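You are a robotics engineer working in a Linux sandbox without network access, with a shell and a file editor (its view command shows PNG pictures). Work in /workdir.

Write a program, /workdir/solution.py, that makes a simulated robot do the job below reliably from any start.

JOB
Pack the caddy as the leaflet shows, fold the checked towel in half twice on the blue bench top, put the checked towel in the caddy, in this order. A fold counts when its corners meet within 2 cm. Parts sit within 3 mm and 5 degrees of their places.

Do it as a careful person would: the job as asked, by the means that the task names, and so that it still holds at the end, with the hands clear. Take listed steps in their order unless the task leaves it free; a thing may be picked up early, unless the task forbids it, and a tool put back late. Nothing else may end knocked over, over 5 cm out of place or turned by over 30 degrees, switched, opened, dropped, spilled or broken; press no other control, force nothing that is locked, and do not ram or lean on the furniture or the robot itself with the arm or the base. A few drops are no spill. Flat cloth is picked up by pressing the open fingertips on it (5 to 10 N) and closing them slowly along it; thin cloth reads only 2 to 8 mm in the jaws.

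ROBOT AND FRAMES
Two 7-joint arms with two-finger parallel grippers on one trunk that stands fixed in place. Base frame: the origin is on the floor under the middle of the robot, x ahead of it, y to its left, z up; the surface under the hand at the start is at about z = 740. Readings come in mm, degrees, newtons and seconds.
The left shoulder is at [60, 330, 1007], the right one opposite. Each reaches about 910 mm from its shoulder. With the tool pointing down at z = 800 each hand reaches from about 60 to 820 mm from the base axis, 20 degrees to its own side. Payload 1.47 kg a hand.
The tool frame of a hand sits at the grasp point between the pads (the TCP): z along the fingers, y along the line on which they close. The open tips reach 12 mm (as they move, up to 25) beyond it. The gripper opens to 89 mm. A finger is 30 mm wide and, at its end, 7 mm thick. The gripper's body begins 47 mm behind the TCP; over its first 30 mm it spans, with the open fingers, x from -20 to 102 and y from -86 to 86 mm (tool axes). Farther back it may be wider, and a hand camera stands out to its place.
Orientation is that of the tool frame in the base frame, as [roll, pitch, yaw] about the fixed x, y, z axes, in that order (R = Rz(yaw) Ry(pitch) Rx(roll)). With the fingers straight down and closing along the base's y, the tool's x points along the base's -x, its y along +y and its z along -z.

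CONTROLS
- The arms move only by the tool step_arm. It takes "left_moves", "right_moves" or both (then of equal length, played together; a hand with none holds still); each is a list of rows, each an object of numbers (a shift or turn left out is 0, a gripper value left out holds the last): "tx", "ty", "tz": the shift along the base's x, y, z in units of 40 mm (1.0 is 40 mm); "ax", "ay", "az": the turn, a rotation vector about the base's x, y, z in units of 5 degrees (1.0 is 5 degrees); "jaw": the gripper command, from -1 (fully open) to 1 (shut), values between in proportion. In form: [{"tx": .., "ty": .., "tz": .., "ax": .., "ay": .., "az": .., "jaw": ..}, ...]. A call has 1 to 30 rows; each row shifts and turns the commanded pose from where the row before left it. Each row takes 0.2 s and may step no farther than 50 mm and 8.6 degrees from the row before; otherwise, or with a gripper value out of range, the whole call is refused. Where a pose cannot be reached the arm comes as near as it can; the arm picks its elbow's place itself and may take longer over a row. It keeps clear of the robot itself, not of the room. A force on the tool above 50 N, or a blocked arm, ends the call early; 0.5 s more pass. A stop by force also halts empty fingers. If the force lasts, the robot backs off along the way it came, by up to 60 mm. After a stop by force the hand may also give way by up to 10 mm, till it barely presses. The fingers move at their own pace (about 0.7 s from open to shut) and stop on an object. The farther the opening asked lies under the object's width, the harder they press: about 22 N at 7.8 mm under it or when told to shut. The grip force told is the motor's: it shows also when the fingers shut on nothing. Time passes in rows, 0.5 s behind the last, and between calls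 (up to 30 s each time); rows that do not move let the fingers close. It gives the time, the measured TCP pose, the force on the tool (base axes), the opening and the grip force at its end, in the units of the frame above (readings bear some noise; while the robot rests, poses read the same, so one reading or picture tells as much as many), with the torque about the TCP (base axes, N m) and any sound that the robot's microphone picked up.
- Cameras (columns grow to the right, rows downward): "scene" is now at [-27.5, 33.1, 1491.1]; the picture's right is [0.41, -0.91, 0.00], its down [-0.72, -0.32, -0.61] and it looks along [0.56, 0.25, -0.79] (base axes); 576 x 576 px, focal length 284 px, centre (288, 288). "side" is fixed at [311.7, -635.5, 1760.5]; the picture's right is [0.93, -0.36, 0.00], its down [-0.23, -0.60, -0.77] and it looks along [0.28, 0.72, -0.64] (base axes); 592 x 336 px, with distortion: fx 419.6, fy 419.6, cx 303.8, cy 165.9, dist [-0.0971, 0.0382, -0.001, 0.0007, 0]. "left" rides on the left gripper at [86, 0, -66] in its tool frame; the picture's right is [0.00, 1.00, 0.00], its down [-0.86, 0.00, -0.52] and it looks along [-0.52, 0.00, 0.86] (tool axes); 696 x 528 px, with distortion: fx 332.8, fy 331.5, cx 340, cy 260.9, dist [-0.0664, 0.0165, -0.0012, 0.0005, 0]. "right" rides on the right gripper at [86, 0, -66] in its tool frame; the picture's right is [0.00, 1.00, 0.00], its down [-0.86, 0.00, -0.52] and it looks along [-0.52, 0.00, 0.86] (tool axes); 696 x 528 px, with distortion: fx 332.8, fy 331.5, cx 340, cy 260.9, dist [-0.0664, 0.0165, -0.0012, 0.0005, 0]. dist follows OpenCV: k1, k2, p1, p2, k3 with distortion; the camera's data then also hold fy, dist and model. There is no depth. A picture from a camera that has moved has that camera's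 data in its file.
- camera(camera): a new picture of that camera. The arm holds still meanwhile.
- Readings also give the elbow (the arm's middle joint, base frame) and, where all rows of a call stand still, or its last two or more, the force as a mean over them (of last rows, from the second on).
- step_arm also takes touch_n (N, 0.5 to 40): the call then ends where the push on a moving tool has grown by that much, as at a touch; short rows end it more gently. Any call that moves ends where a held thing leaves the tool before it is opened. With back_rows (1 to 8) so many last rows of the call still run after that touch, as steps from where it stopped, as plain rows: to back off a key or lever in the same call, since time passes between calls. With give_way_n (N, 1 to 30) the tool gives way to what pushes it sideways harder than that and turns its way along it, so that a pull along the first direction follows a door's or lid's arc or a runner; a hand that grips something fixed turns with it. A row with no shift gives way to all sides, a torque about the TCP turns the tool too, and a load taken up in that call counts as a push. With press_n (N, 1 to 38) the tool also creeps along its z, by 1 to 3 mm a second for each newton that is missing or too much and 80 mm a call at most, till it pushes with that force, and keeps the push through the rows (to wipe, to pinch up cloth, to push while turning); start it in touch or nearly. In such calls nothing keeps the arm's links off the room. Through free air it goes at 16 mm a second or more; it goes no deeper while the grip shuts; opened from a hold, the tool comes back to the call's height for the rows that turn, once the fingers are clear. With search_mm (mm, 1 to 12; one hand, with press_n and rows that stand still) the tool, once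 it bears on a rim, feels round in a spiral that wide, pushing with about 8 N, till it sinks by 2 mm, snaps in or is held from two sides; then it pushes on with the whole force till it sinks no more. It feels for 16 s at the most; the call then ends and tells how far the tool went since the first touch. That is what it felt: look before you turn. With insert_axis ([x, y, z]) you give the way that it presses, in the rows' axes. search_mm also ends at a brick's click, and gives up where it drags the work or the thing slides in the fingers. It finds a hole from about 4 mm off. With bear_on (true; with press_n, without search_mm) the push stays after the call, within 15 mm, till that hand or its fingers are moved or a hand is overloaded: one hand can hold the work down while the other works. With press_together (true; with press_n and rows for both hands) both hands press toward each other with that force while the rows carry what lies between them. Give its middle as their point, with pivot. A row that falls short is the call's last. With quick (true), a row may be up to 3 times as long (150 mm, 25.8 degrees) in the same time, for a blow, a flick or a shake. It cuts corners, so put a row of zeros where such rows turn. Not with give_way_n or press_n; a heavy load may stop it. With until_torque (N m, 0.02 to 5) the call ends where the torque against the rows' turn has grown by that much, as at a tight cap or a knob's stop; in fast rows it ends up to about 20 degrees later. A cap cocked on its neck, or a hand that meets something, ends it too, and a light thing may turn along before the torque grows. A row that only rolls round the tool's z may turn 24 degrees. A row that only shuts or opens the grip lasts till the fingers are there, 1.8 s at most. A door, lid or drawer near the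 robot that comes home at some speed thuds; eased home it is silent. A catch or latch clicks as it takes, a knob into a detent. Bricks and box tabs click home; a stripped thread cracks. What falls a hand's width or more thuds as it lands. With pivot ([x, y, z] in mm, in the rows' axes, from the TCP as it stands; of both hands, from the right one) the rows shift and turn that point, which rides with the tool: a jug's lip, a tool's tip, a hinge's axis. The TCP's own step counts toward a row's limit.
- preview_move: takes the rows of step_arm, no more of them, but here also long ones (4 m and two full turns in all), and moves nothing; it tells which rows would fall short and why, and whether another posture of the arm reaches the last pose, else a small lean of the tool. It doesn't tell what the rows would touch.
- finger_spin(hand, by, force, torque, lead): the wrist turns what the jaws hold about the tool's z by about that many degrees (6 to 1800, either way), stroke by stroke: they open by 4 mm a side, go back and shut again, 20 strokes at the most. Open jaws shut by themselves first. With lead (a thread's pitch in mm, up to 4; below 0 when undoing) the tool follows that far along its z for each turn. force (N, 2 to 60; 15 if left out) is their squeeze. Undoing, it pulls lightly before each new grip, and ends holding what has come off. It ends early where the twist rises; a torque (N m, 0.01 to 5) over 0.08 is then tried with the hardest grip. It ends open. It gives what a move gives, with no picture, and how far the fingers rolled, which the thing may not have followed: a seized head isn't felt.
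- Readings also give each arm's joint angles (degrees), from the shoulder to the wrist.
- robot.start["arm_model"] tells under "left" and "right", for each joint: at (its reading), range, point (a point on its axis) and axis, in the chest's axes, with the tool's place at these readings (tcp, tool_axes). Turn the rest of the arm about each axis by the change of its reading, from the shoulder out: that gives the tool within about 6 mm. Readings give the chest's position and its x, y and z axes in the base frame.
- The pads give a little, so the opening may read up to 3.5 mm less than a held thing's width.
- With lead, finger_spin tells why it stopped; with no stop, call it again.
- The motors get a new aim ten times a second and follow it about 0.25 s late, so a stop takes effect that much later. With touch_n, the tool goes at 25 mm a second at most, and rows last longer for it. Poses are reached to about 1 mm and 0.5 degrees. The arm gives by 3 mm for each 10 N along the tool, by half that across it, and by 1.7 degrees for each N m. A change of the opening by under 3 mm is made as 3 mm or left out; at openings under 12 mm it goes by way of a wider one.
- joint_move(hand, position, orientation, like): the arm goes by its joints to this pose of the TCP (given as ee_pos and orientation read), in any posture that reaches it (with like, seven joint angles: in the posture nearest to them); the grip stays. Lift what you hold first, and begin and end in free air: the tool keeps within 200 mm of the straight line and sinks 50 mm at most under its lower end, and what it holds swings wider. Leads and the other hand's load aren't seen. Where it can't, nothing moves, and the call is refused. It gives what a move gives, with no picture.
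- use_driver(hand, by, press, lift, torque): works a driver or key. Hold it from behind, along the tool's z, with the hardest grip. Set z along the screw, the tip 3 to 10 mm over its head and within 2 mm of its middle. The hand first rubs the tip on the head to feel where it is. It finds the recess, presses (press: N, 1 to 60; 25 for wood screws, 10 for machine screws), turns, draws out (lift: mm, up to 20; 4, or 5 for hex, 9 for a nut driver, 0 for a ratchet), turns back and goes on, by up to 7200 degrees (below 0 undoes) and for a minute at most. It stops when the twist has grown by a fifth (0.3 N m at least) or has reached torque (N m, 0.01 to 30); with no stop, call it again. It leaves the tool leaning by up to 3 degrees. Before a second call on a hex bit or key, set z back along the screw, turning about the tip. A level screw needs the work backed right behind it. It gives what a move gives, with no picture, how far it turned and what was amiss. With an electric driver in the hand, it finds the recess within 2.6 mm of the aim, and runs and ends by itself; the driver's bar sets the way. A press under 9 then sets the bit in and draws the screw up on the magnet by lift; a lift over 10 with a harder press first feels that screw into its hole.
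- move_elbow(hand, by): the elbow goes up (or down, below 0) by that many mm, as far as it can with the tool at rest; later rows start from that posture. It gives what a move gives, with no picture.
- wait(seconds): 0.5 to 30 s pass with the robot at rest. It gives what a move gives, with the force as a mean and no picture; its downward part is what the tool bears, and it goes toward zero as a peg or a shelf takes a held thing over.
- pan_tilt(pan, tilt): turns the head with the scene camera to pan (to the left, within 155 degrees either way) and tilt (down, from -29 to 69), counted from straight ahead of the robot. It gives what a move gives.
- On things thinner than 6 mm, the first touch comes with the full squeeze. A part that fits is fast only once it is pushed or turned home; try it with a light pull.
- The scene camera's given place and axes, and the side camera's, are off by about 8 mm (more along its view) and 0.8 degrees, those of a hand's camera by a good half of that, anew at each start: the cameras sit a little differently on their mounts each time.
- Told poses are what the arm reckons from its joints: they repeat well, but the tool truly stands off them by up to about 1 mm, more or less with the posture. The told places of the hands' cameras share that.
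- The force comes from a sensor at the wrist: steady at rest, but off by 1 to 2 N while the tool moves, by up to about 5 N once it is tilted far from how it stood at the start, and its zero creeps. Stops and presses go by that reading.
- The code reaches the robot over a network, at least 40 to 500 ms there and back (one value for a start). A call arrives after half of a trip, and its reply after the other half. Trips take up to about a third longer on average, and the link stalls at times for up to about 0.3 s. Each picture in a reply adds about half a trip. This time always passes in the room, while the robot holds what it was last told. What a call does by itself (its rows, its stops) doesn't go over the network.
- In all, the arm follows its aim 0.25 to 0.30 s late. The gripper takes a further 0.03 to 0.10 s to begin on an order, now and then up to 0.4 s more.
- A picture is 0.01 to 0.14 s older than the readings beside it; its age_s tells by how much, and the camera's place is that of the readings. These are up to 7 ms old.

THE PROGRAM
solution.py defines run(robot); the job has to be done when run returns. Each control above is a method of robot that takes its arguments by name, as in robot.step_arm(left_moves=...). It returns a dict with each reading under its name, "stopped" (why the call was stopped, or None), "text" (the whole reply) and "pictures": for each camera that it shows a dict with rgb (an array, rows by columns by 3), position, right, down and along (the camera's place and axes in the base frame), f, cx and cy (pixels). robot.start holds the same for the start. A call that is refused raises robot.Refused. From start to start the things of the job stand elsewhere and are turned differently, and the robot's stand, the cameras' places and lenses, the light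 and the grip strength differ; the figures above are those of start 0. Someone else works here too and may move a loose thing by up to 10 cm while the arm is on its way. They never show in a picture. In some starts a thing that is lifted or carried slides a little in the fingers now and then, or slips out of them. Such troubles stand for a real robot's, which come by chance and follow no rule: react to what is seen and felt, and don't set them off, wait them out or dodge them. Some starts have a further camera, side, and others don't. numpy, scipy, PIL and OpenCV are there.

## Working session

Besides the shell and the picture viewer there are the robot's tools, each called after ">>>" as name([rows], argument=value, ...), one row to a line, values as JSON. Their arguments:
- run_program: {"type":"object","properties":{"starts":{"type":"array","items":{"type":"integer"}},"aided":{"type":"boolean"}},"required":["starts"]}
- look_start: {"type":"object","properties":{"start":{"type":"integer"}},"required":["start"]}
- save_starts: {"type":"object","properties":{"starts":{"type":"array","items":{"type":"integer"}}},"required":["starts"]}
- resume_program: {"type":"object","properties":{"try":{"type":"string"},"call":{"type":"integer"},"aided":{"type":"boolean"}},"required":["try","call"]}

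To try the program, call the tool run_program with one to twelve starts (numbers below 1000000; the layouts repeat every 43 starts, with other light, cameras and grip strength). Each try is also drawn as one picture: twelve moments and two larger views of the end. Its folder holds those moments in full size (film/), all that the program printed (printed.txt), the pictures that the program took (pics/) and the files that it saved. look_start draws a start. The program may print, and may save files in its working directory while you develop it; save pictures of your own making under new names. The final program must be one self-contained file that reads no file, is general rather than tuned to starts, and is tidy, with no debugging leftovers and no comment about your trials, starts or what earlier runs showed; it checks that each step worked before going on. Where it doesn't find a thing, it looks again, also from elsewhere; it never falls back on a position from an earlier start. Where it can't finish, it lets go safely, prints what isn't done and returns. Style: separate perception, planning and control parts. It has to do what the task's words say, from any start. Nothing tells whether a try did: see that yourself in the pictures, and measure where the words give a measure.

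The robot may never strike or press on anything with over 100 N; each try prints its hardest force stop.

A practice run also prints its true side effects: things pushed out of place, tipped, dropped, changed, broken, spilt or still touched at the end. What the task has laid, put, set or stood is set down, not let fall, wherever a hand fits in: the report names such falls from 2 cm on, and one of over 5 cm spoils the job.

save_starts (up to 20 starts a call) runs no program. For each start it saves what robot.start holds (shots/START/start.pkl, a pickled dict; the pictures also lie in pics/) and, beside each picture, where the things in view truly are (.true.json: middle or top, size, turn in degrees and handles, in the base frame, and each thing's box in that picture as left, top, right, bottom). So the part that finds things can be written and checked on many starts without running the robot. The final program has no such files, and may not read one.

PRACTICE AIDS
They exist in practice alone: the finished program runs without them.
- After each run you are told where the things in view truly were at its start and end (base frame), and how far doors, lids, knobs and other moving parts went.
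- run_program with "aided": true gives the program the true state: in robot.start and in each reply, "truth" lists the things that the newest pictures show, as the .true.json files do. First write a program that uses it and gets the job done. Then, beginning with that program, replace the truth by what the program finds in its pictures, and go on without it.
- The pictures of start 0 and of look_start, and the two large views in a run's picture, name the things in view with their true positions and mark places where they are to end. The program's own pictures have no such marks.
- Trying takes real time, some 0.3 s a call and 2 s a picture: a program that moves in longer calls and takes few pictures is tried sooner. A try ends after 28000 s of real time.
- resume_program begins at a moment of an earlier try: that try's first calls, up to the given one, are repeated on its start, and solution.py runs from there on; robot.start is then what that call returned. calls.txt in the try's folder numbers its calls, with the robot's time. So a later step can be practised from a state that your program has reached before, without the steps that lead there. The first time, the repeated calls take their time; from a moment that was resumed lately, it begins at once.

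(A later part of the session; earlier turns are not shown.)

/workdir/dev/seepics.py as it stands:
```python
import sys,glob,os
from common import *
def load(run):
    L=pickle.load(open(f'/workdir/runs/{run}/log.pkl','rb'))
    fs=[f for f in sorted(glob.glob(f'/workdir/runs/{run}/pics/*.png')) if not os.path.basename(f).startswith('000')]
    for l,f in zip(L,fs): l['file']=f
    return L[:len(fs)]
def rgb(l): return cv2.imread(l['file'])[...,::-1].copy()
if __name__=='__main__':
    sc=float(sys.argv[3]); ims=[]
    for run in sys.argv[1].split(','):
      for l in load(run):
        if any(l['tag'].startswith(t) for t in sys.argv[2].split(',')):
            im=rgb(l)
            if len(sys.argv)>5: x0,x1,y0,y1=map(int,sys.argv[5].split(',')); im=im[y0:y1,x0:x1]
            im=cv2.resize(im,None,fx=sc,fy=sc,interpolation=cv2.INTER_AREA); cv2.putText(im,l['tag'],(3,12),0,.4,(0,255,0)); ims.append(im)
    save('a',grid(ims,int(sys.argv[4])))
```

```bash
cd /workdir; cat dev/exp_p1.py; cat dev/tow.py dev/tow2.py dev/exp_t8.py
```

```text
import pickle
_f=open('log.txt','w'); say=print
def log(*a): say(*a,file=_f,flush=True)
NAMES={'tape roll':'tape roll','oil bottle':'oil bottle','torch':'pocket torch','capacitor':'round capacitor','solder tube':'solder tube','grease tin':'grease tin','fuse tube':'fuse tube','wire reel':'copper wire reel'}
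LOG=[]
def snap(H,tag,cam='left'):
    r=H.robot.camera(camera=cam); p=dict(r['pictures'][cam]); p.pop('rgb')
    LOG.append(dict(tag=tag,pic=p,pose=H.pose('left'),w=H.opening('left'),truth=r.get('truth')))
    pickle.dump(LOG,open('log.pkl','wb'))
    return {t['name']:t for t in r['truth']}
def update(S,T):
    for k in KINDS:
        t=T.get(NAMES[k.name])
        if t and t['tilt']<10: S.parts[k]=Part(k,np.array([*t['centre'][:2],t['foot_top_z'][0]]))
    if 'wooden caddy' in T: t=T['wooden caddy']; S.caddy=Frame(*t['centre'][:2],t['yaw'])
    if 'caddy leaflet' in T: t=T['caddy leaflet']; S.leaflet=Frame(*(np.array(t['centre'][:2])-heading(t['yaw']+90)*96.5),t['yaw']+90)
    if 'checked towel' in T: S.towel=np.array(T['checked towel']['own_corners'])[:,:2]
def show(H,tag,goal=None):
    s=H.state; log(tag,'t',s['t'],H.pose('left').round(1).tolist(),'' if goal is None else (H.pose('left')-goal).round(1).tolist(),np.round(s['left_joint angles']).astype(int).tolist(),s['left_contact_force'],s['left_wrist_torque'],s['left_grip_width'],s['stopped'])
def pack(H,S,k,rng):
    h='left'
    for tries in range(3):
        part=S.parts[k]; goal=seated(k,S.caddy); plans=plan_transfers(S,h,part,goal)
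        if not plans: return 'noplan'
        pick,place=plans[0]; w=approach_opening(k)
        rise=k.height-k.tip_height+22; hover=shifted(pick,z=rise)
        H.move(h,*plan_route(S,h,H.pose(h),hover,hand_points(w),BENCH_Z+125),opening=w); show(H,'hover',hover)
        update(S,snap(H,'hover '+k.name))
        if length(S.parts[k].foot-part.foot)<3: break
        say(k.name,'moved',(S.parts[k].foot-part.foot).round())
    t=H.feel(h,pick,6); show(H,'pick',pick)
    H.grip([h],list(np.arange(w-5,2*k.grip_radius-5,-5))+[0,0,0]); show(H,'grip'); w0=H.opening(h); g=H.pose(h)
    snap(H,'gripped '+k.name)
    pts=np.concatenate([hand_points(w0),(part_points(part)-g[:3])@axes_of(g)])
    top=(PEG_Z if k.on_peg else BLOCK_Z)-goal.foot[2]
    hover=shifted(place,z=top+30)
    route=plan_route(S.without(k),h,g,hover,pts,BENCH_Z+30)
    try: H.move(h,*route,step=30)
    except Trouble as e:
        show(H,'carry'); T=snap(H,'slip '+k.name); H.robot.wait(seconds=2); T2=snap(H,'slip2 '+k.name,'scene'); say('SLIP',k.name,e,H.pose(h).round(),g.round(),T2.get(NAMES[k.name])); update(S,T2); return 'slip'
    show(H,'above',hover); T=snap(H,'above '+k.name); t=T[NAMES[k.name]]
    d=np.array(t['centre'])-part.carried(g,H.pose(h)).middle; out='tilt %d w %.1f inhand %s %s'%(pick[4],w0,(d@axes_of(pose_of(0,0,0,place[3]))).round().astype(int),t['tilt'])
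    c0=S.caddy; update(S,T)
    if length(c0.origin-S.caddy.origin)>5: out+=' CADDY MOVED'; goal=seated(k,S.caddy); place=upright_hold(goal,place[3],place[4]); H.move(h,shifted(place,z=top+30))
    place=shifted(place,*(heading(rng.uniform(0,360))*rng.choice([0,0,1.5,2.5])))
    H.move(h,shifted(place,z=top+6),step=15); show(H,'near',shifted(place,z=top+6))
    t=H.feel(h,shifted(place,z=-5),3,3); show(H,'down',place); dz=H.pose(h)[2]-place[2]; out+=' dz %.1f'%dz
    if dz>3:
        t0=H.state['t']; H.play({h:pause(3)},press_n=10,search_mm=6,insert_axis=[0,0,-1]); show(H,'search',place); log(H.state['text'][:400])
        out+=' search %ds %s'%(H.state['t']-t0,(H.pose(h)-place)[:3].round(1))
    H.grip([h],[release_opening(k)]*3); snap(H,'released '+k.name)
    H.move(h,shifted(H.pose(h),z=rise+10),step=20); T=snap(H,'after '+k.name); update(S,T); t=T[NAMES[k.name]]
    return out+' end %s %s'%((np.array(t['centre'])-seated(k,S.caddy).middle).round().astype(int),t['tilt'])
def run(robot):
    H=Hands(robot); S=Scene(); rng=np.random.default_rng(1)
    H.unfold('right',pose_of(330,-480,1130,-20)); H.unfold('left',pose_of(430,520,1150,20,30))
    for p in [pose_of(450,560,1170,15,38),pose_of(470,250,1150,0,40),pose_of(470,20,1150,-15,40)]:
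        H.move('left',p,opening=89); update(S,snap(H,'survey'))
    c=S.caddy
    for k in KINDS:
        try: say(k.name[:6],pack(H,S,k,rng))
        except Exception as e:
            import traceback; say('EXC',k.name,repr(e)[:200],[f.lineno for f in traceback.extract_tb(e.__traceback__)]); show(H,'exc'); H.grip(['left'],[70]*3); H.move('left',shifted(H.pose('left'),-20,0,60))
    for p in [pose_of(450,560,1170,15,38),pose_of(470,250,1150,0,40),pose_of(470,20,1150,-15,40)]:
        H.move('left',*plan_route(S,'left',H.pose('left'),p,hand_points(89),BENCH_Z+150),opening=89); snap(H,'endsurvey')
def unit(a): a=np.radians(a); return np.array([np.cos(a),np.sin(a)])
def spread(c): return round(max(np.linalg.norm(a-b) for a in c for b in c))
S={'left':1,'right':-1}
def two(m,a,half,z,T=0,flip=1,r=0): return {h:tip(m+S[h]*half*unit(a+90),z,a-S[h]*90*flip,T,r*S[h]) for h in S}
def go(b,L,**k): return b.path({h:[p[h] for p in L] for h in S},**k)
def chooser(robot):
    rng=np.random.default_rng(int(robot.start['pictures']['scene']['f']*10)+SEED)
    return lambda *a:a[rng.integers(len(a))]
def fold1(b,phi=45,to=(45,-5)):
    c=b.towel()[:,:2]
    b.home('left',P(400,380,1100,0)); b.home('right',P(350,-30,1100,0))
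    u=c[1]-c[0]+c[2]-c[3]; az=np.degrees(np.arctan2(u[1],u[0])); u=unit(az); v=unit(az+90)
    G={'left':(c[3]+c[2])/2-v*25,'right':(c[0]+c[1])/2+v*25}; A={'left':az-90,'right':az+90}
    w=pinch(b,G,A,55,7)
    b.path({h:[tip(G[h],160,A[h])] for h in G},step=15)
    m=(G['left']+G['right'])/2; half=np.linalg.norm(G['left']-G['right'])/2
    m2=m+to; a2=-phi
    m3=m2+unit(a2)*60
    go(b,[two(m+(m3-m)*t,az+(a2-az)*t,half,160) for t in np.linspace(0,1,11)[1:]],step=20,rest=3)
    go(b,[two(m2+unit(a2)*d,a2,half,z) for d,z in [(75,135),(55,105),(-35,20),(-75,8)]],step=15)
    b.grip(G,0,30,2)
    go(b,[two(m2+unit(a2)*d,a2,half,z) for d,z in [(-125,10),(-125,150)]],step=15,quiet=True)
    b.path({'left':[P(*(m2+[-20,100]),Z+220,0,20)],'right':[P(*(m2+[-20,-250]),Z+200,0,0)]},jaw=89,quiet=True)
    b.cam('left'); c=b.towel(); say('w',w,'gaps',c[0]-c[1],c[3]-c[2]); return c[:,:2]
def rel(b,o,a,tag,cam='scene'):
    b.cam(cam); c=b.towel()
    if c is None: say(tag,'unseen'); return
    d=c[:,:2]-o; s=d@unit(a); m=d@unit(a+90)
    say(tag,spread(c),'s',*np.round(s[[1,0,3,2]]).astype(int),'m',*np.round(m[[1,0,3,2]]).astype(int),*(['z',*(c[[1,0,3,2],2]-Z).astype(int)] if c[:,2].max()>Z+6 else []))
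    return c
def box(b):
    for t in b.truth:
        if t['name']=='checked towel': return np.array(t['corners'])[:,:2],t['top_z']-Z
def fold2(b,c,W2,F2,single,off=3,ins=22,T=-8,roll=0):
    v=c[3]+c[2]-c[1]-c[0]; a=np.degrees(np.arctan2(v[1],v[0]))
    m=c.mean(0)+unit(a+90)*68+unit(a)*off; half=68-ins
    if single:
        G={'left':m}; A={'left':a-90}
        w=pinch(b,G,A,W2,F2)
        def tr(L,**k): b.move('left',*[tip(m+unit(a)*d,z,a-90) for d,z in L],**{'step':20,**k})
    else:
        go(b,[two(m,a,half+100,180,T,-1)],quiet=True)
        p=two(m,a,half,0,T,-1); G={h:m+S[h]*half*unit(a+90) for h in S}; A={h:p[h][3] for h in S}
        w=pinch(b,G,A,W2,F2,T={h:T for h in S})
        half+=(np.linalg.norm(b.pose('left')[:2]-b.pose('right')[:2])-np.linalg.norm(p['left'][:2]-p['right'][:2]))/2-.5
        def tr(L,**k): go(b,[two(m+unit(a)*d,a,half,z,T,-1) for d,z in L],**{'step':20,**k})
    say('fold2 single',single,'W,F',W2,F2,'w',w)
    tr([(0,190),(100,190)],rest=3); rel(b,m+unit(a)*100,a,' air')
    tr([(100,165),(60,152),(20,130),(-20,95),(-55,45),(-75,10)]); d=-75
    b.grip(G,0,30,2); tr([(d-40,13),(d-40,150)])
    if not single: go(b,[two(m,a,half+150,200,0,-1)],quiet=True,jaw=89)
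    o=m+unit(a)*d
    b.path({'left':[P(*(m-[20,0]),Z+180,0,20)],'right':[P(300,-350,1100,0,0)]},quiet=True,jaw=89)
    rel(b,o,a,' end','left'); return o,a
def zt(w): return np.sqrt(55**2-(w/2-9)**2)-30.04
def edgepose(q,a,w,r,z=0):
    # inner finger's pad edge at q, height z; fingers lean toward a
    p=P(q[0],q[1],Z+z,a-90,0,r); R=rot(p); p[:3]-=R[:,2]*zt(w)-R[:,1]*w/2; return p
def rowsof(b,h,L):
    cur=L[0][0]; rows=[]
    for p,w in L[1:]:
        v=Rot.from_matrix(rot(p)@rot(cur).T).as_rotvec(degrees=True)
        r=dict(zip(['tx','ty','tz','ax','ay','az'],map(float,np.r_[(p-cur)[:3]/40,v/5]))); r['jaw']=jawof(w); rows.append(r); cur=p
    return rows
def shove(b,q,a,W,t,F=7,rmax=14,step=4):
    rr=lambda w:min(rmax,np.degrees(np.arcsin(t/(w+7))))
    b.move('left',edgepose(q,a,W,rr(W),90),edgepose(q,a,W,rr(W),16),jaw=W,quiet=True)
    b.move('left',edgepose(q,a,W,rr(W),-12),step=2.5,touch_n=3)
    ws=[W]*4+list(np.arange(W-step,11,-step))
    L=[(edgepose(q,a,w,rr(w)),w) for w in ws]+[(edgepose(q,a,7,rr(ws[-1])),0)]*4
    b.step(left_moves=rowsof(b,'left',L),press_n=F); b.show('left')
    return b.last['left_grip_width']

def leave(b):
    b.az={'left':135,'right':-45}; p={h:b.pose(h) for h in S}; u=unit(45)
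    b.path({h:[p[h]+P(*(-u*35),3),p[h]+P(*(-u*35),120),p[h]+P(*(u*60+S[h]*unit(135)*70),170)] for h in S},step=20,quiet=True)
    b.path({'left':[P(330,100,1030,0,20)],'right':[P(300,-350,1100,0,0)]},jaw=89)
def fold1edge(b,ye,over,xc=400):
    c=b.towel()[:,:2]
    b.home('left',P(400,380,1100,0)); b.home('right',P(350,-30,1100,0))
    u=c[1]-c[0]+c[2]-c[3]; az=np.degrees(np.arctan2(u[1],u[0])); u=unit(az); v=unit(az+90)
    G={'left':(c[3]+c[2])/2-v*25,'right':(c[0]+c[1])/2+v*25}; A={'left':az-90,'right':az+90}
    w=pinch(b,G,A,52,7)
    b.path({h:[tip(G[h],160,A[h])] for h in G},step=20)
    m=(G['left']+G['right'])/2; half=np.linalg.norm(G['left']-G['right'])/2
    m2=np.array([xc+5,ye-over+half+25]); a2=0
    m3=m2+unit(a2)*60
    go(b,[two(m+(m3-m)*t,az+(a2-az)*t,half,160) for t in np.linspace(0,1,9)[1:]],step=25,rest=3)
    go(b,[two(m2+unit(a2)*d,a2,half,z) for d,z in [(75,135),(55,105),(-35,20),(-75,8)]],step=15)
    b.grip(G,0,30,2)
    go(b,[two(m2+unit(a2)*d,a2,half,z) for d,z in [(-115,10),(-115,150)]],step=15,quiet=True)
    b.path({'left':[P(xc-30,ye+330,Z+230,-60,0)],'right':[P(xc,ye-70,Z+120,0,0,0)]},jaw=89,quiet=True)
    b.cam('left'); c=b.towel(); say('w',w,'gaps',c[0]-c[1],c[3]-c[2],'c0',c[0]); return c[:,:2]
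def pt(x,y,z,az,r,t=0):
    p=P(x,y,Z+z,az,t,r); p[:3]-=rot(p)[:,2]*24.5; return p
def edgegrab(b,x,ye,beta,W=55,dz=-3):
    b.move('right',pt(x,ye-60,60,0,beta),pt(x,ye-50,dz+10,0,beta),jaw=W,quiet=True); b.cam('right')
    b.move('right',pt(x,ye-4,dz,0,beta),step=10,quiet=True)
    b.step(right_moves=[{'jaw':jawof(w)} for w in list(np.arange(W-8,10,-8))+[0,0,0]]); b.show('right'); b.cam('right')
    return b.last['right_grip_width']
def held(V,off,th,flip=0,back=0,depth=0):
    # V: tips xyz + az,tilt,roll of a virtual gripper; returns TCP pose
    RV=rot(V); R=RV@Rot.from_euler('z',180*flip,degrees=True).as_matrix()
    x=R[:,0].copy(); R=R@Rot.from_euler('y',-th,degrees=True).as_matrix()
    p=V[:3]+x*off+RV[:,2]*(depth-15*np.sin(np.radians(th)))-R[:,2]*(24.5+back)
    e=Rot.from_matrix(R).as_euler('xyz',degrees=True); az=V[3]+180*flip
    return np.array([*p,az+wrap(e[2]-az),-e[1],wrap(e[0]-180)])
def edges(b):
    for t in b.truth:
        if t['name']=='blue bench top': return t['top'][0]-405,t['top'][1]-540
def fold12(b,xe,ye,xc,over=22,beta=60):
    c=fold1edge(b,ye,over,xc); over=ye-c[:2,1].mean()
    x=c[0,0]-69; w=edgegrab(b,x,ye,beta,dz=0)
    y0=ye-4; y1=c[2:,1].mean()-(over-4)-8; x1=c[2:,0].mean()-69
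    o=np.array([x1,c[2:,1].mean()])
    L=[pt(x+(x1-x)*(1-np.cos(t))/2,y0+(y1-y0)*(1-np.cos(t))/2,85*np.sin(t)+12*t/np.pi,0,beta+(-12-beta)*t/np.pi) for t in np.linspace(0,np.pi,25)[1:]]
    b.path({'left':[P(330,ye+520,Z+260,-60,0)]},quiet=True)
    b.move('right',*L,step=25)
    b.grip(['right'],0,30,2)
    b.move('right',pt(x1,y1+35,12,0,-6),pt(x1,y1+20,100,0,0),step=15,quiet=True)
    b.move('right',P(300,-420,1120,0,0),jaw=89,quiet=True)
    look(b,o-[0,90]); return state(b,'fold2')
def look(b,q):
    b.move('left',P(q[0],q[1],Z+200,-60,20)-P(*(unit(-60)*20),0),jaw=89,quiet=True); b.cam('left')
def state(b,tag):
    c=b.towel()[:,:2]; B,tz=box(b); m=B.mean(0)
    e=[B[(i+1)%4]-B[i] for i in range(4)]; l=[np.linalg.norm(v) for v in e]
    i=0 if l[0]+l[2]>l[1]+l[3] else 1
    u=e[i]-e[i+2]; u/=np.linalg.norm(u); u*=np.sign(u@(c.mean(0)-m)); v=np.array([-u[1],u[0]]); v*=np.sign(v@(c.mean(0)-m))
    d=c-m
    say(tag,spread(c),'u',*np.round(d@u)[[1,0,3,2]].astype(int),'v',*np.round(d@v)[[1,0,3,2]].astype(int),'L',int((l[i]+l[i+2])/2),int((l[1-i]+l[3-i])/2),'top',int(tz))
    return m,u,v,B
def ang(v): return np.degrees(np.arctan2(v[1],v[0]))
def slide(b,m,to,turn,F=5,W=80,n0=None):
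    a=-60-turn/2
    if n0 is not None: a=a+(n0-a+90)%180-90
    b.move('left',tip(m,80,a),tip(m,17,a),jaw=W,quiet=True); b.move('left',tip(m,-14,a),step=2.5,touch_n=2,quiet=True)
    D=to-m; n=int(max(np.linalg.norm(D)/12,abs(turn)/5))+1; n=min(n,25)
    b.step(left_moves=[{'tx':0.}]*3+[{'tx':D[0]/n/40,'ty':D[1]/n/40,'az':turn/n/5}]*n+[{'tx':0.}]*2,press_n=F); b.az['left']=a+turn
    b.move('left',tip(to,60,a+turn),quiet=True)
def bring(b,st,edge,xe,y,over,tag):
    for k in range(3):
        m,u,v,B=st; n={'Ls':u,'Cs':-u,'Ll':v,'Cl':-v}[edge]; h=np.sort((B-m)@n)[2:].mean()
        turn=wrap(180-ang(n)); o=xe-(m+n*h)[0]
        if abs(turn)<3 and abs(o-over)<3: break
        to=np.array([xe-over+h,y])
        if abs(turn)>20: to[0]+=60
        slide(b,m,to,np.clip(turn,-110,110),n0=ang(n)); look(b,to+[30,0]); st=state(b,tag+' slid %d'%turn) if abs(turn)>20 else quiet(b)
    m,u,v,B=st; n={'Ls':u,'Cs':-u,'Ll':v,'Cl':-v}[edge]; h=np.sort((B-m)@n)[2:].mean()
    return m,xe-(m+n*h)[0],h*2
def quiet(b):
    global say
    s=say; say=print
    r=state(b,''); say=s; return r
def neargrab(b,xe,y,beta):
    b.move('left',pt(xe+60,y,150,-90,0),pt(xe-20,y,90,-90,beta*.8),pt(xe-50,y,30,-90,beta),pt(xe-45,y,8,-90,beta),jaw=55)
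    b.move('left',pt(xe-4,y,0,-90,beta),step=10); b.cam('left')
    b.step(left_moves=[{'jaw':jawof(w)} for w in list(np.arange(47,10,-8))+[0,0,0]]); b.show('left')
    b.move('left',pt(xe+5,y,40,-90,beta*.8),pt(xe+60,y,130,-90,beta*.4),pt(xe+120,y+20,215,-90,0),step=20)
    return b.last['left_grip_width']
def lay(b,c,da,length,room,r0,r1,z0=0):
    d=unit(da); rad=ang(c-SH['left']); az=rad+wrap(da+90-rad); sg=1
    if abs(az-rad)>90: az=rad+wrap(da-90-rad); sg=-1
    hang=length-18; s0=-room/2+14; s1=58
    def V(s,z,r): return pt(*(c+d*s),z+z0,az,sg*r)
    s0+=22*np.sin(np.radians(r0))
    cur=b.pose('left'); b.move('left',V(s0,hang+55,0),step=30,quiet=True); b.move('left',V(s0,hang+45,r0),rest=4)
    K=[(0,1.05),(.25,.9),(.5,.7),(.75,.42),(.9,.22),(1,0.)]
    b.move('left',*[V(s0+(s1-s0)*a,11+(hang-11)*z,r1+(r0-r1)*min(1,z*1.5)) for a,z in K],step=18)
    b.grip(['left'],0,30,2)
    b.move('left',V(s1+26,15,r1),V(s1+30,36,r1),V(s1+30,110,0),step=12,quiet=True)
    look(b,c)
def run(robot):
    b=Bot(robot); ch=chooser(robot); xe,ye=edges(b)
    cad=[t for t in b.truth if t['name']=='wooden caddy'][0]
    st=fold12(b,xe,ye,xe+170)
    edge='Ls'; beta=ch(52,60)
    for k in range(3):
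        r0,r1=ch((0,0),(30,10),(20,0))
        m,o,L=bring(b,st,edge,xe,60,ch(18,22,26),edge)
        w=neargrab(b,xe,m[1],beta)
        tag=str(beta)+'%s over %d w %.1f roll %d,%d'%(edge,o,w,r0,r1)
        if k<2: lay(b,np.array([xe+150,70]),180 if edge=='Cl' else 180,L,238 if edge!='Cl' else 182,r0,r1)
        else:
            y=cad['yaw']; c=np.array(cad['centre'][:2])+unit(y-90)*58; da=y+(90 if edge=='Cl' else 0)
            if unit(da)@(c-SH['left'])>0: da+=180
            lay(b,c,da,L,238 if edge!='Cl' else 182,max(r0,20),r1,8)
        st=state(b,tag)
        if spread(b.towel()[:,:2])>60: break
SEED=1
_run=run
def run(robot):
    try: _run(robot)
    except Exception as e:
        import traceback; say('EXC',repr(e)[:200],traceback.extract_tb(e.__traceback__)[-1].lineno)
```

View /workdir/start0/pics/000_scene.png

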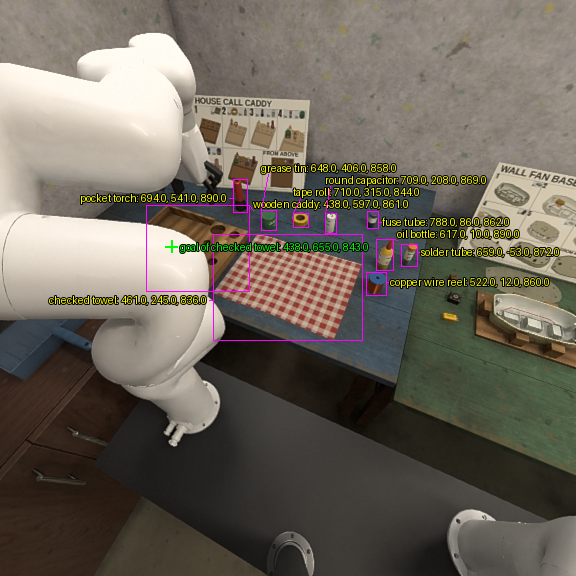

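```bash
cd /workdir; cat dev/explib.py; cat dev/exp_p2.py; cd dev; python seepics.py 022_start11,022_start25,022_start38 survey 0.75 3
```

```text
import numpy as np, time, pickle
from scipy.spatial.transform import Rotation as Rot
SH={'left':np.array([60.,330.]),'right':np.array([60.,-330.])}
def rot(p): return Rot.from_euler('xyz',[180+p[5],-p[4],p[3]],degrees=True).as_matrix()
def wrap(a): return (a+180)%360-180
def P(x,y,z,az=0,t=0,r=0): return np.array([x,y,z,az,t,r],float)
def jawof(w): return float(np.clip(1-2*w/89.,-1,1))
class Bot:
    def __init__(s,robot):
        s.az={}; s.r=robot; s.last=robot.start; s.log=[]; s.truth=robot.start.get('truth')
        if 'left_ee_pos' not in s.last: s.last=robot.wait(seconds=.5)
    def pose(s,h):
        p=s.last[h+'_ee_pos']; o=s.last[h+'_orientation']
        d=np.array(p[:2])-SH[h]; rad=np.degrees(np.arctan2(d[1],d[0]))
        rad=s.az.get(h,rad)
        return np.array([*p,rad+wrap(o[2]-rad),-o[1],wrap(o[0]-180)])
    def step(s,**k):
        s.last=s.r.step_arm(**k)
        if s.last['stopped']: print('STOP',s.last['stopped'])
        return s.last
    def path(s,paths,step=40,ang=8,jaw=None,rest=0,quiet=False,**k):
        rows={h:[] for h in paths}; azs={h:[] for h in paths}; cur={h:s.pose(h) for h in paths}
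        for i in range(len(next(iter(paths.values())))):
            n=1
            for h in paths:
                d=paths[h][i]-cur[h]; n=max(n,int(np.ceil(np.linalg.norm(d[:3])/step)),int(np.ceil(np.linalg.norm(d[3:])/ang)))
            for h in paths:
                a=cur[h]
                for j in range(1,n+1):
                    b=cur[h]+(paths[h][i]-cur[h])*j/n
                    w=Rot.from_matrix(rot(b)@rot(a).T).as_rotvec(degrees=True)
                    r=dict(zip(['tx','ty','tz','ax','ay','az'],map(float,np.r_[(b-a)[:3]/40,w/5])))
                    if jaw is not None: r['jaw']=jawof(jaw)
                    rows[h].append(r); azs[h].append(b[3]); a=b
                cur[h]=paths[h][i]
        for h in rows: rows[h]+=[{'tx':0.}]*rest
        N=len(next(iter(rows.values())))
        for i in range(0,N,30):
            s.step(**{h+'_moves':rows[h][i:i+30] for h in rows},**k)
            for h in rows: s.az[h]=azs[h][min(i+29,len(azs[h])-1)]
            if s.last['stopped']: break
        if not quiet:
            for h in paths: s.show(h,paths[h][-1])
        return s.last
    def show(s,h,goal=None):
        L=s.last
        print(h,'t',L['t'],np.round(s.pose(h),1).tolist(),'' if goal is None else 'err %s'%np.round(s.pose(h)-goal,1).tolist(),'q',np.round(L[h+'_joint angles']).astype(int).tolist(),'F',L[h+'_contact_force'],'M',L[h+'_wrist_torque'],'w',L[h+'_grip_width'],L[h+'_gripper_force'])
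    def move(s,h,*p,**k): return s.path({h:list(p)},**k)
    def home(s,h,p):
        d=p[:2]-SH[h]; a=np.degrees(np.arctan2(d[1],d[0]))*(-1 if h=='left' else 1)
        s.last=s.r.joint_move(hand=h,position=list(map(float,p[:3])),orientation=[180+p[5],-p[4],p[3]],like=[a,-10,0,110,0,70,0]); s.az[h]=p[3]; s.show(h,p)
    def cam(s,*cs):
        for c in cs:
            r=s.r.camera(camera=c); s.log.append(r); s.truth=r.get('truth')
        return r
    def towel(s):
        for t in s.truth or []:
            if t['name']=='checked towel': print('TOWEL',t.get('own_corners'),t.get('top_z'),t.get('lies_open')); return np.array(t['own_corners'])
    def dump(s,name='log.pkl'): pickle.dump(s.log,open(name,'wb'))
    def grip(s,hs,w0,w1,n,**k):
        rows=[{'jaw':jawof(w)} for w in np.linspace(w0,w1,n+1)[1:]]
        s.step(**{h+'_moves':rows for h in hs},**k)
        for h in hs: s.show(h)
_f=open('log.txt','w'); say=print; _p=print
def print(*a): _p(*a,file=_f,flush=True)
Z=835
def tip(q,z,az,t=0,r=0):
    p=P(q[0],q[1],Z+z,az,t,r); R=rot(p); p[:3]-=R[:,2]*24.5; p[2]+=15*abs(R[2,0])+7*abs(R[2,1]); return p
def pinch(b,G,A,W,F=7,step=5,T=None):
    T=T or {h:0 for h in G}
    b.path({h:[tip(G[h],100,A[h],T[h]),tip(G[h],14,A[h],T[h])] for h in G},jaw=W,quiet=True)
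    for h in G: b.move(h,tip(G[h],-16,A[h],T[h]),step=2.5,touch_n=3,quiet=True)
    ws=[W]*3+list(np.arange(W-step,13,-step))+[0]*4
    b.step(**{h+'_moves':[{'jaw':jawof(w)} for w in ws] for h in G},press_n=F)
    for h in G: b.show(h)
    return [b.last[h+'_grip_width'] for h in G]
import pickle
_f=open('log.txt','w'); say=print
def log(*a): say(*a,file=_f,flush=True)
NAMES={'tape roll':'tape roll','oil bottle':'oil bottle','torch':'pocket torch','capacitor':'round capacitor','solder tube':'solder tube','grease tin':'grease tin','fuse tube':'fuse tube','wire reel':'copper wire reel'}
LOG=[]
def snap(H,tag,cam='left'):
    r=H.robot.camera(camera=cam); p=dict(r['pictures'][cam]); p.pop('rgb')
    LOG.append(dict(tag=tag,pic=p,pose=H.pose('left'),w=H.opening('left'),truth=r.get('truth')))
    pickle.dump(LOG,open('log.pkl','wb'))
    return {t['name']:t for t in r['truth']}
def update(S,T):
    for k in KINDS:
        t=T.get(NAMES[k.name])
        if t and t['tilt']<10: S.parts[k]=Part(k,np.array([*t['centre'][:2],t['foot_top_z'][0]-835]))
    if 'wooden caddy' in T: t=T['wooden caddy']; S.caddy=Frame(*t['centre'][:2],t['yaw'])
    if 'caddy leaflet' in T: t=T['caddy leaflet']; S.leaflet=Frame(*(np.array(t['centre'][:2])-heading(t['yaw']+90)*96.5),t['yaw']+90)
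    if 'checked towel' in T: S.towel=np.array(T['checked towel']['own_corners'])[:,:2]
def show(H,tag,goal=None):
    s=H.state; log(tag,'t',s['t'],H.pose('left').round(1).tolist(),'' if goal is None else (H.pose('left')-goal).round(1).tolist(),np.round(s['left_joint angles']).astype(int).tolist(),s['left_contact_force'],s['left_wrist_torque'],s['left_grip_width'],s['stopped'])

def run(robot):
    H=Hands(robot); S=Scene(); h='left'
    p=H.pose('right'); H.move('right',pose_of(330,-480,300,p[3]),pose_of(330,-480,300,-20)); log(H.state['right_joint angles'],H.state['right_elbow'])
    for p in [pose_of(400,620,345,25,36),pose_of(450,300,325,0,40),pose_of(430,20,325,-15,36)]:
        H.move('left',p,opening=89); update(S,snap(H,'survey')); show(H,'s'); e=H.state['left_elbow']; H.raise_elbow(h); log(e,H.state['left_elbow'],H.state['t'])
    c=at_height(S.caddy.to_base((0,90)),30)
    for da,t,d in [(-95,0,230),(0,35,230),(95,0,230),(150,15,260)]:
        p=look_pose(c,outward(h,c)+da,t,d)
        try: H.move(h,*plan_route(S,h,H.pose(h),p,hand_points(89),130)); snap(H,'calib'); show(H,'c')
        except Trouble as e: say(da,e,reach_to_spare(h,p))
    p=hold_pose(at_height(S.caddy.to_base(TRAY_MIDDLE),8+12),outward(h,c),0,40)
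    H.move(h,*plan_route(S,h,H.pose(h),shifted(p,z=8),hand_points(40),130),opening=40); H.feel(h,shifted(p,z=-8),2,2); say('floor',(H.pose(h)-p)[2].round(1),H.state['left_contact_force'][2],H.state['right_joint angles'])
    H.move(h,shifted(p,z=60))
```

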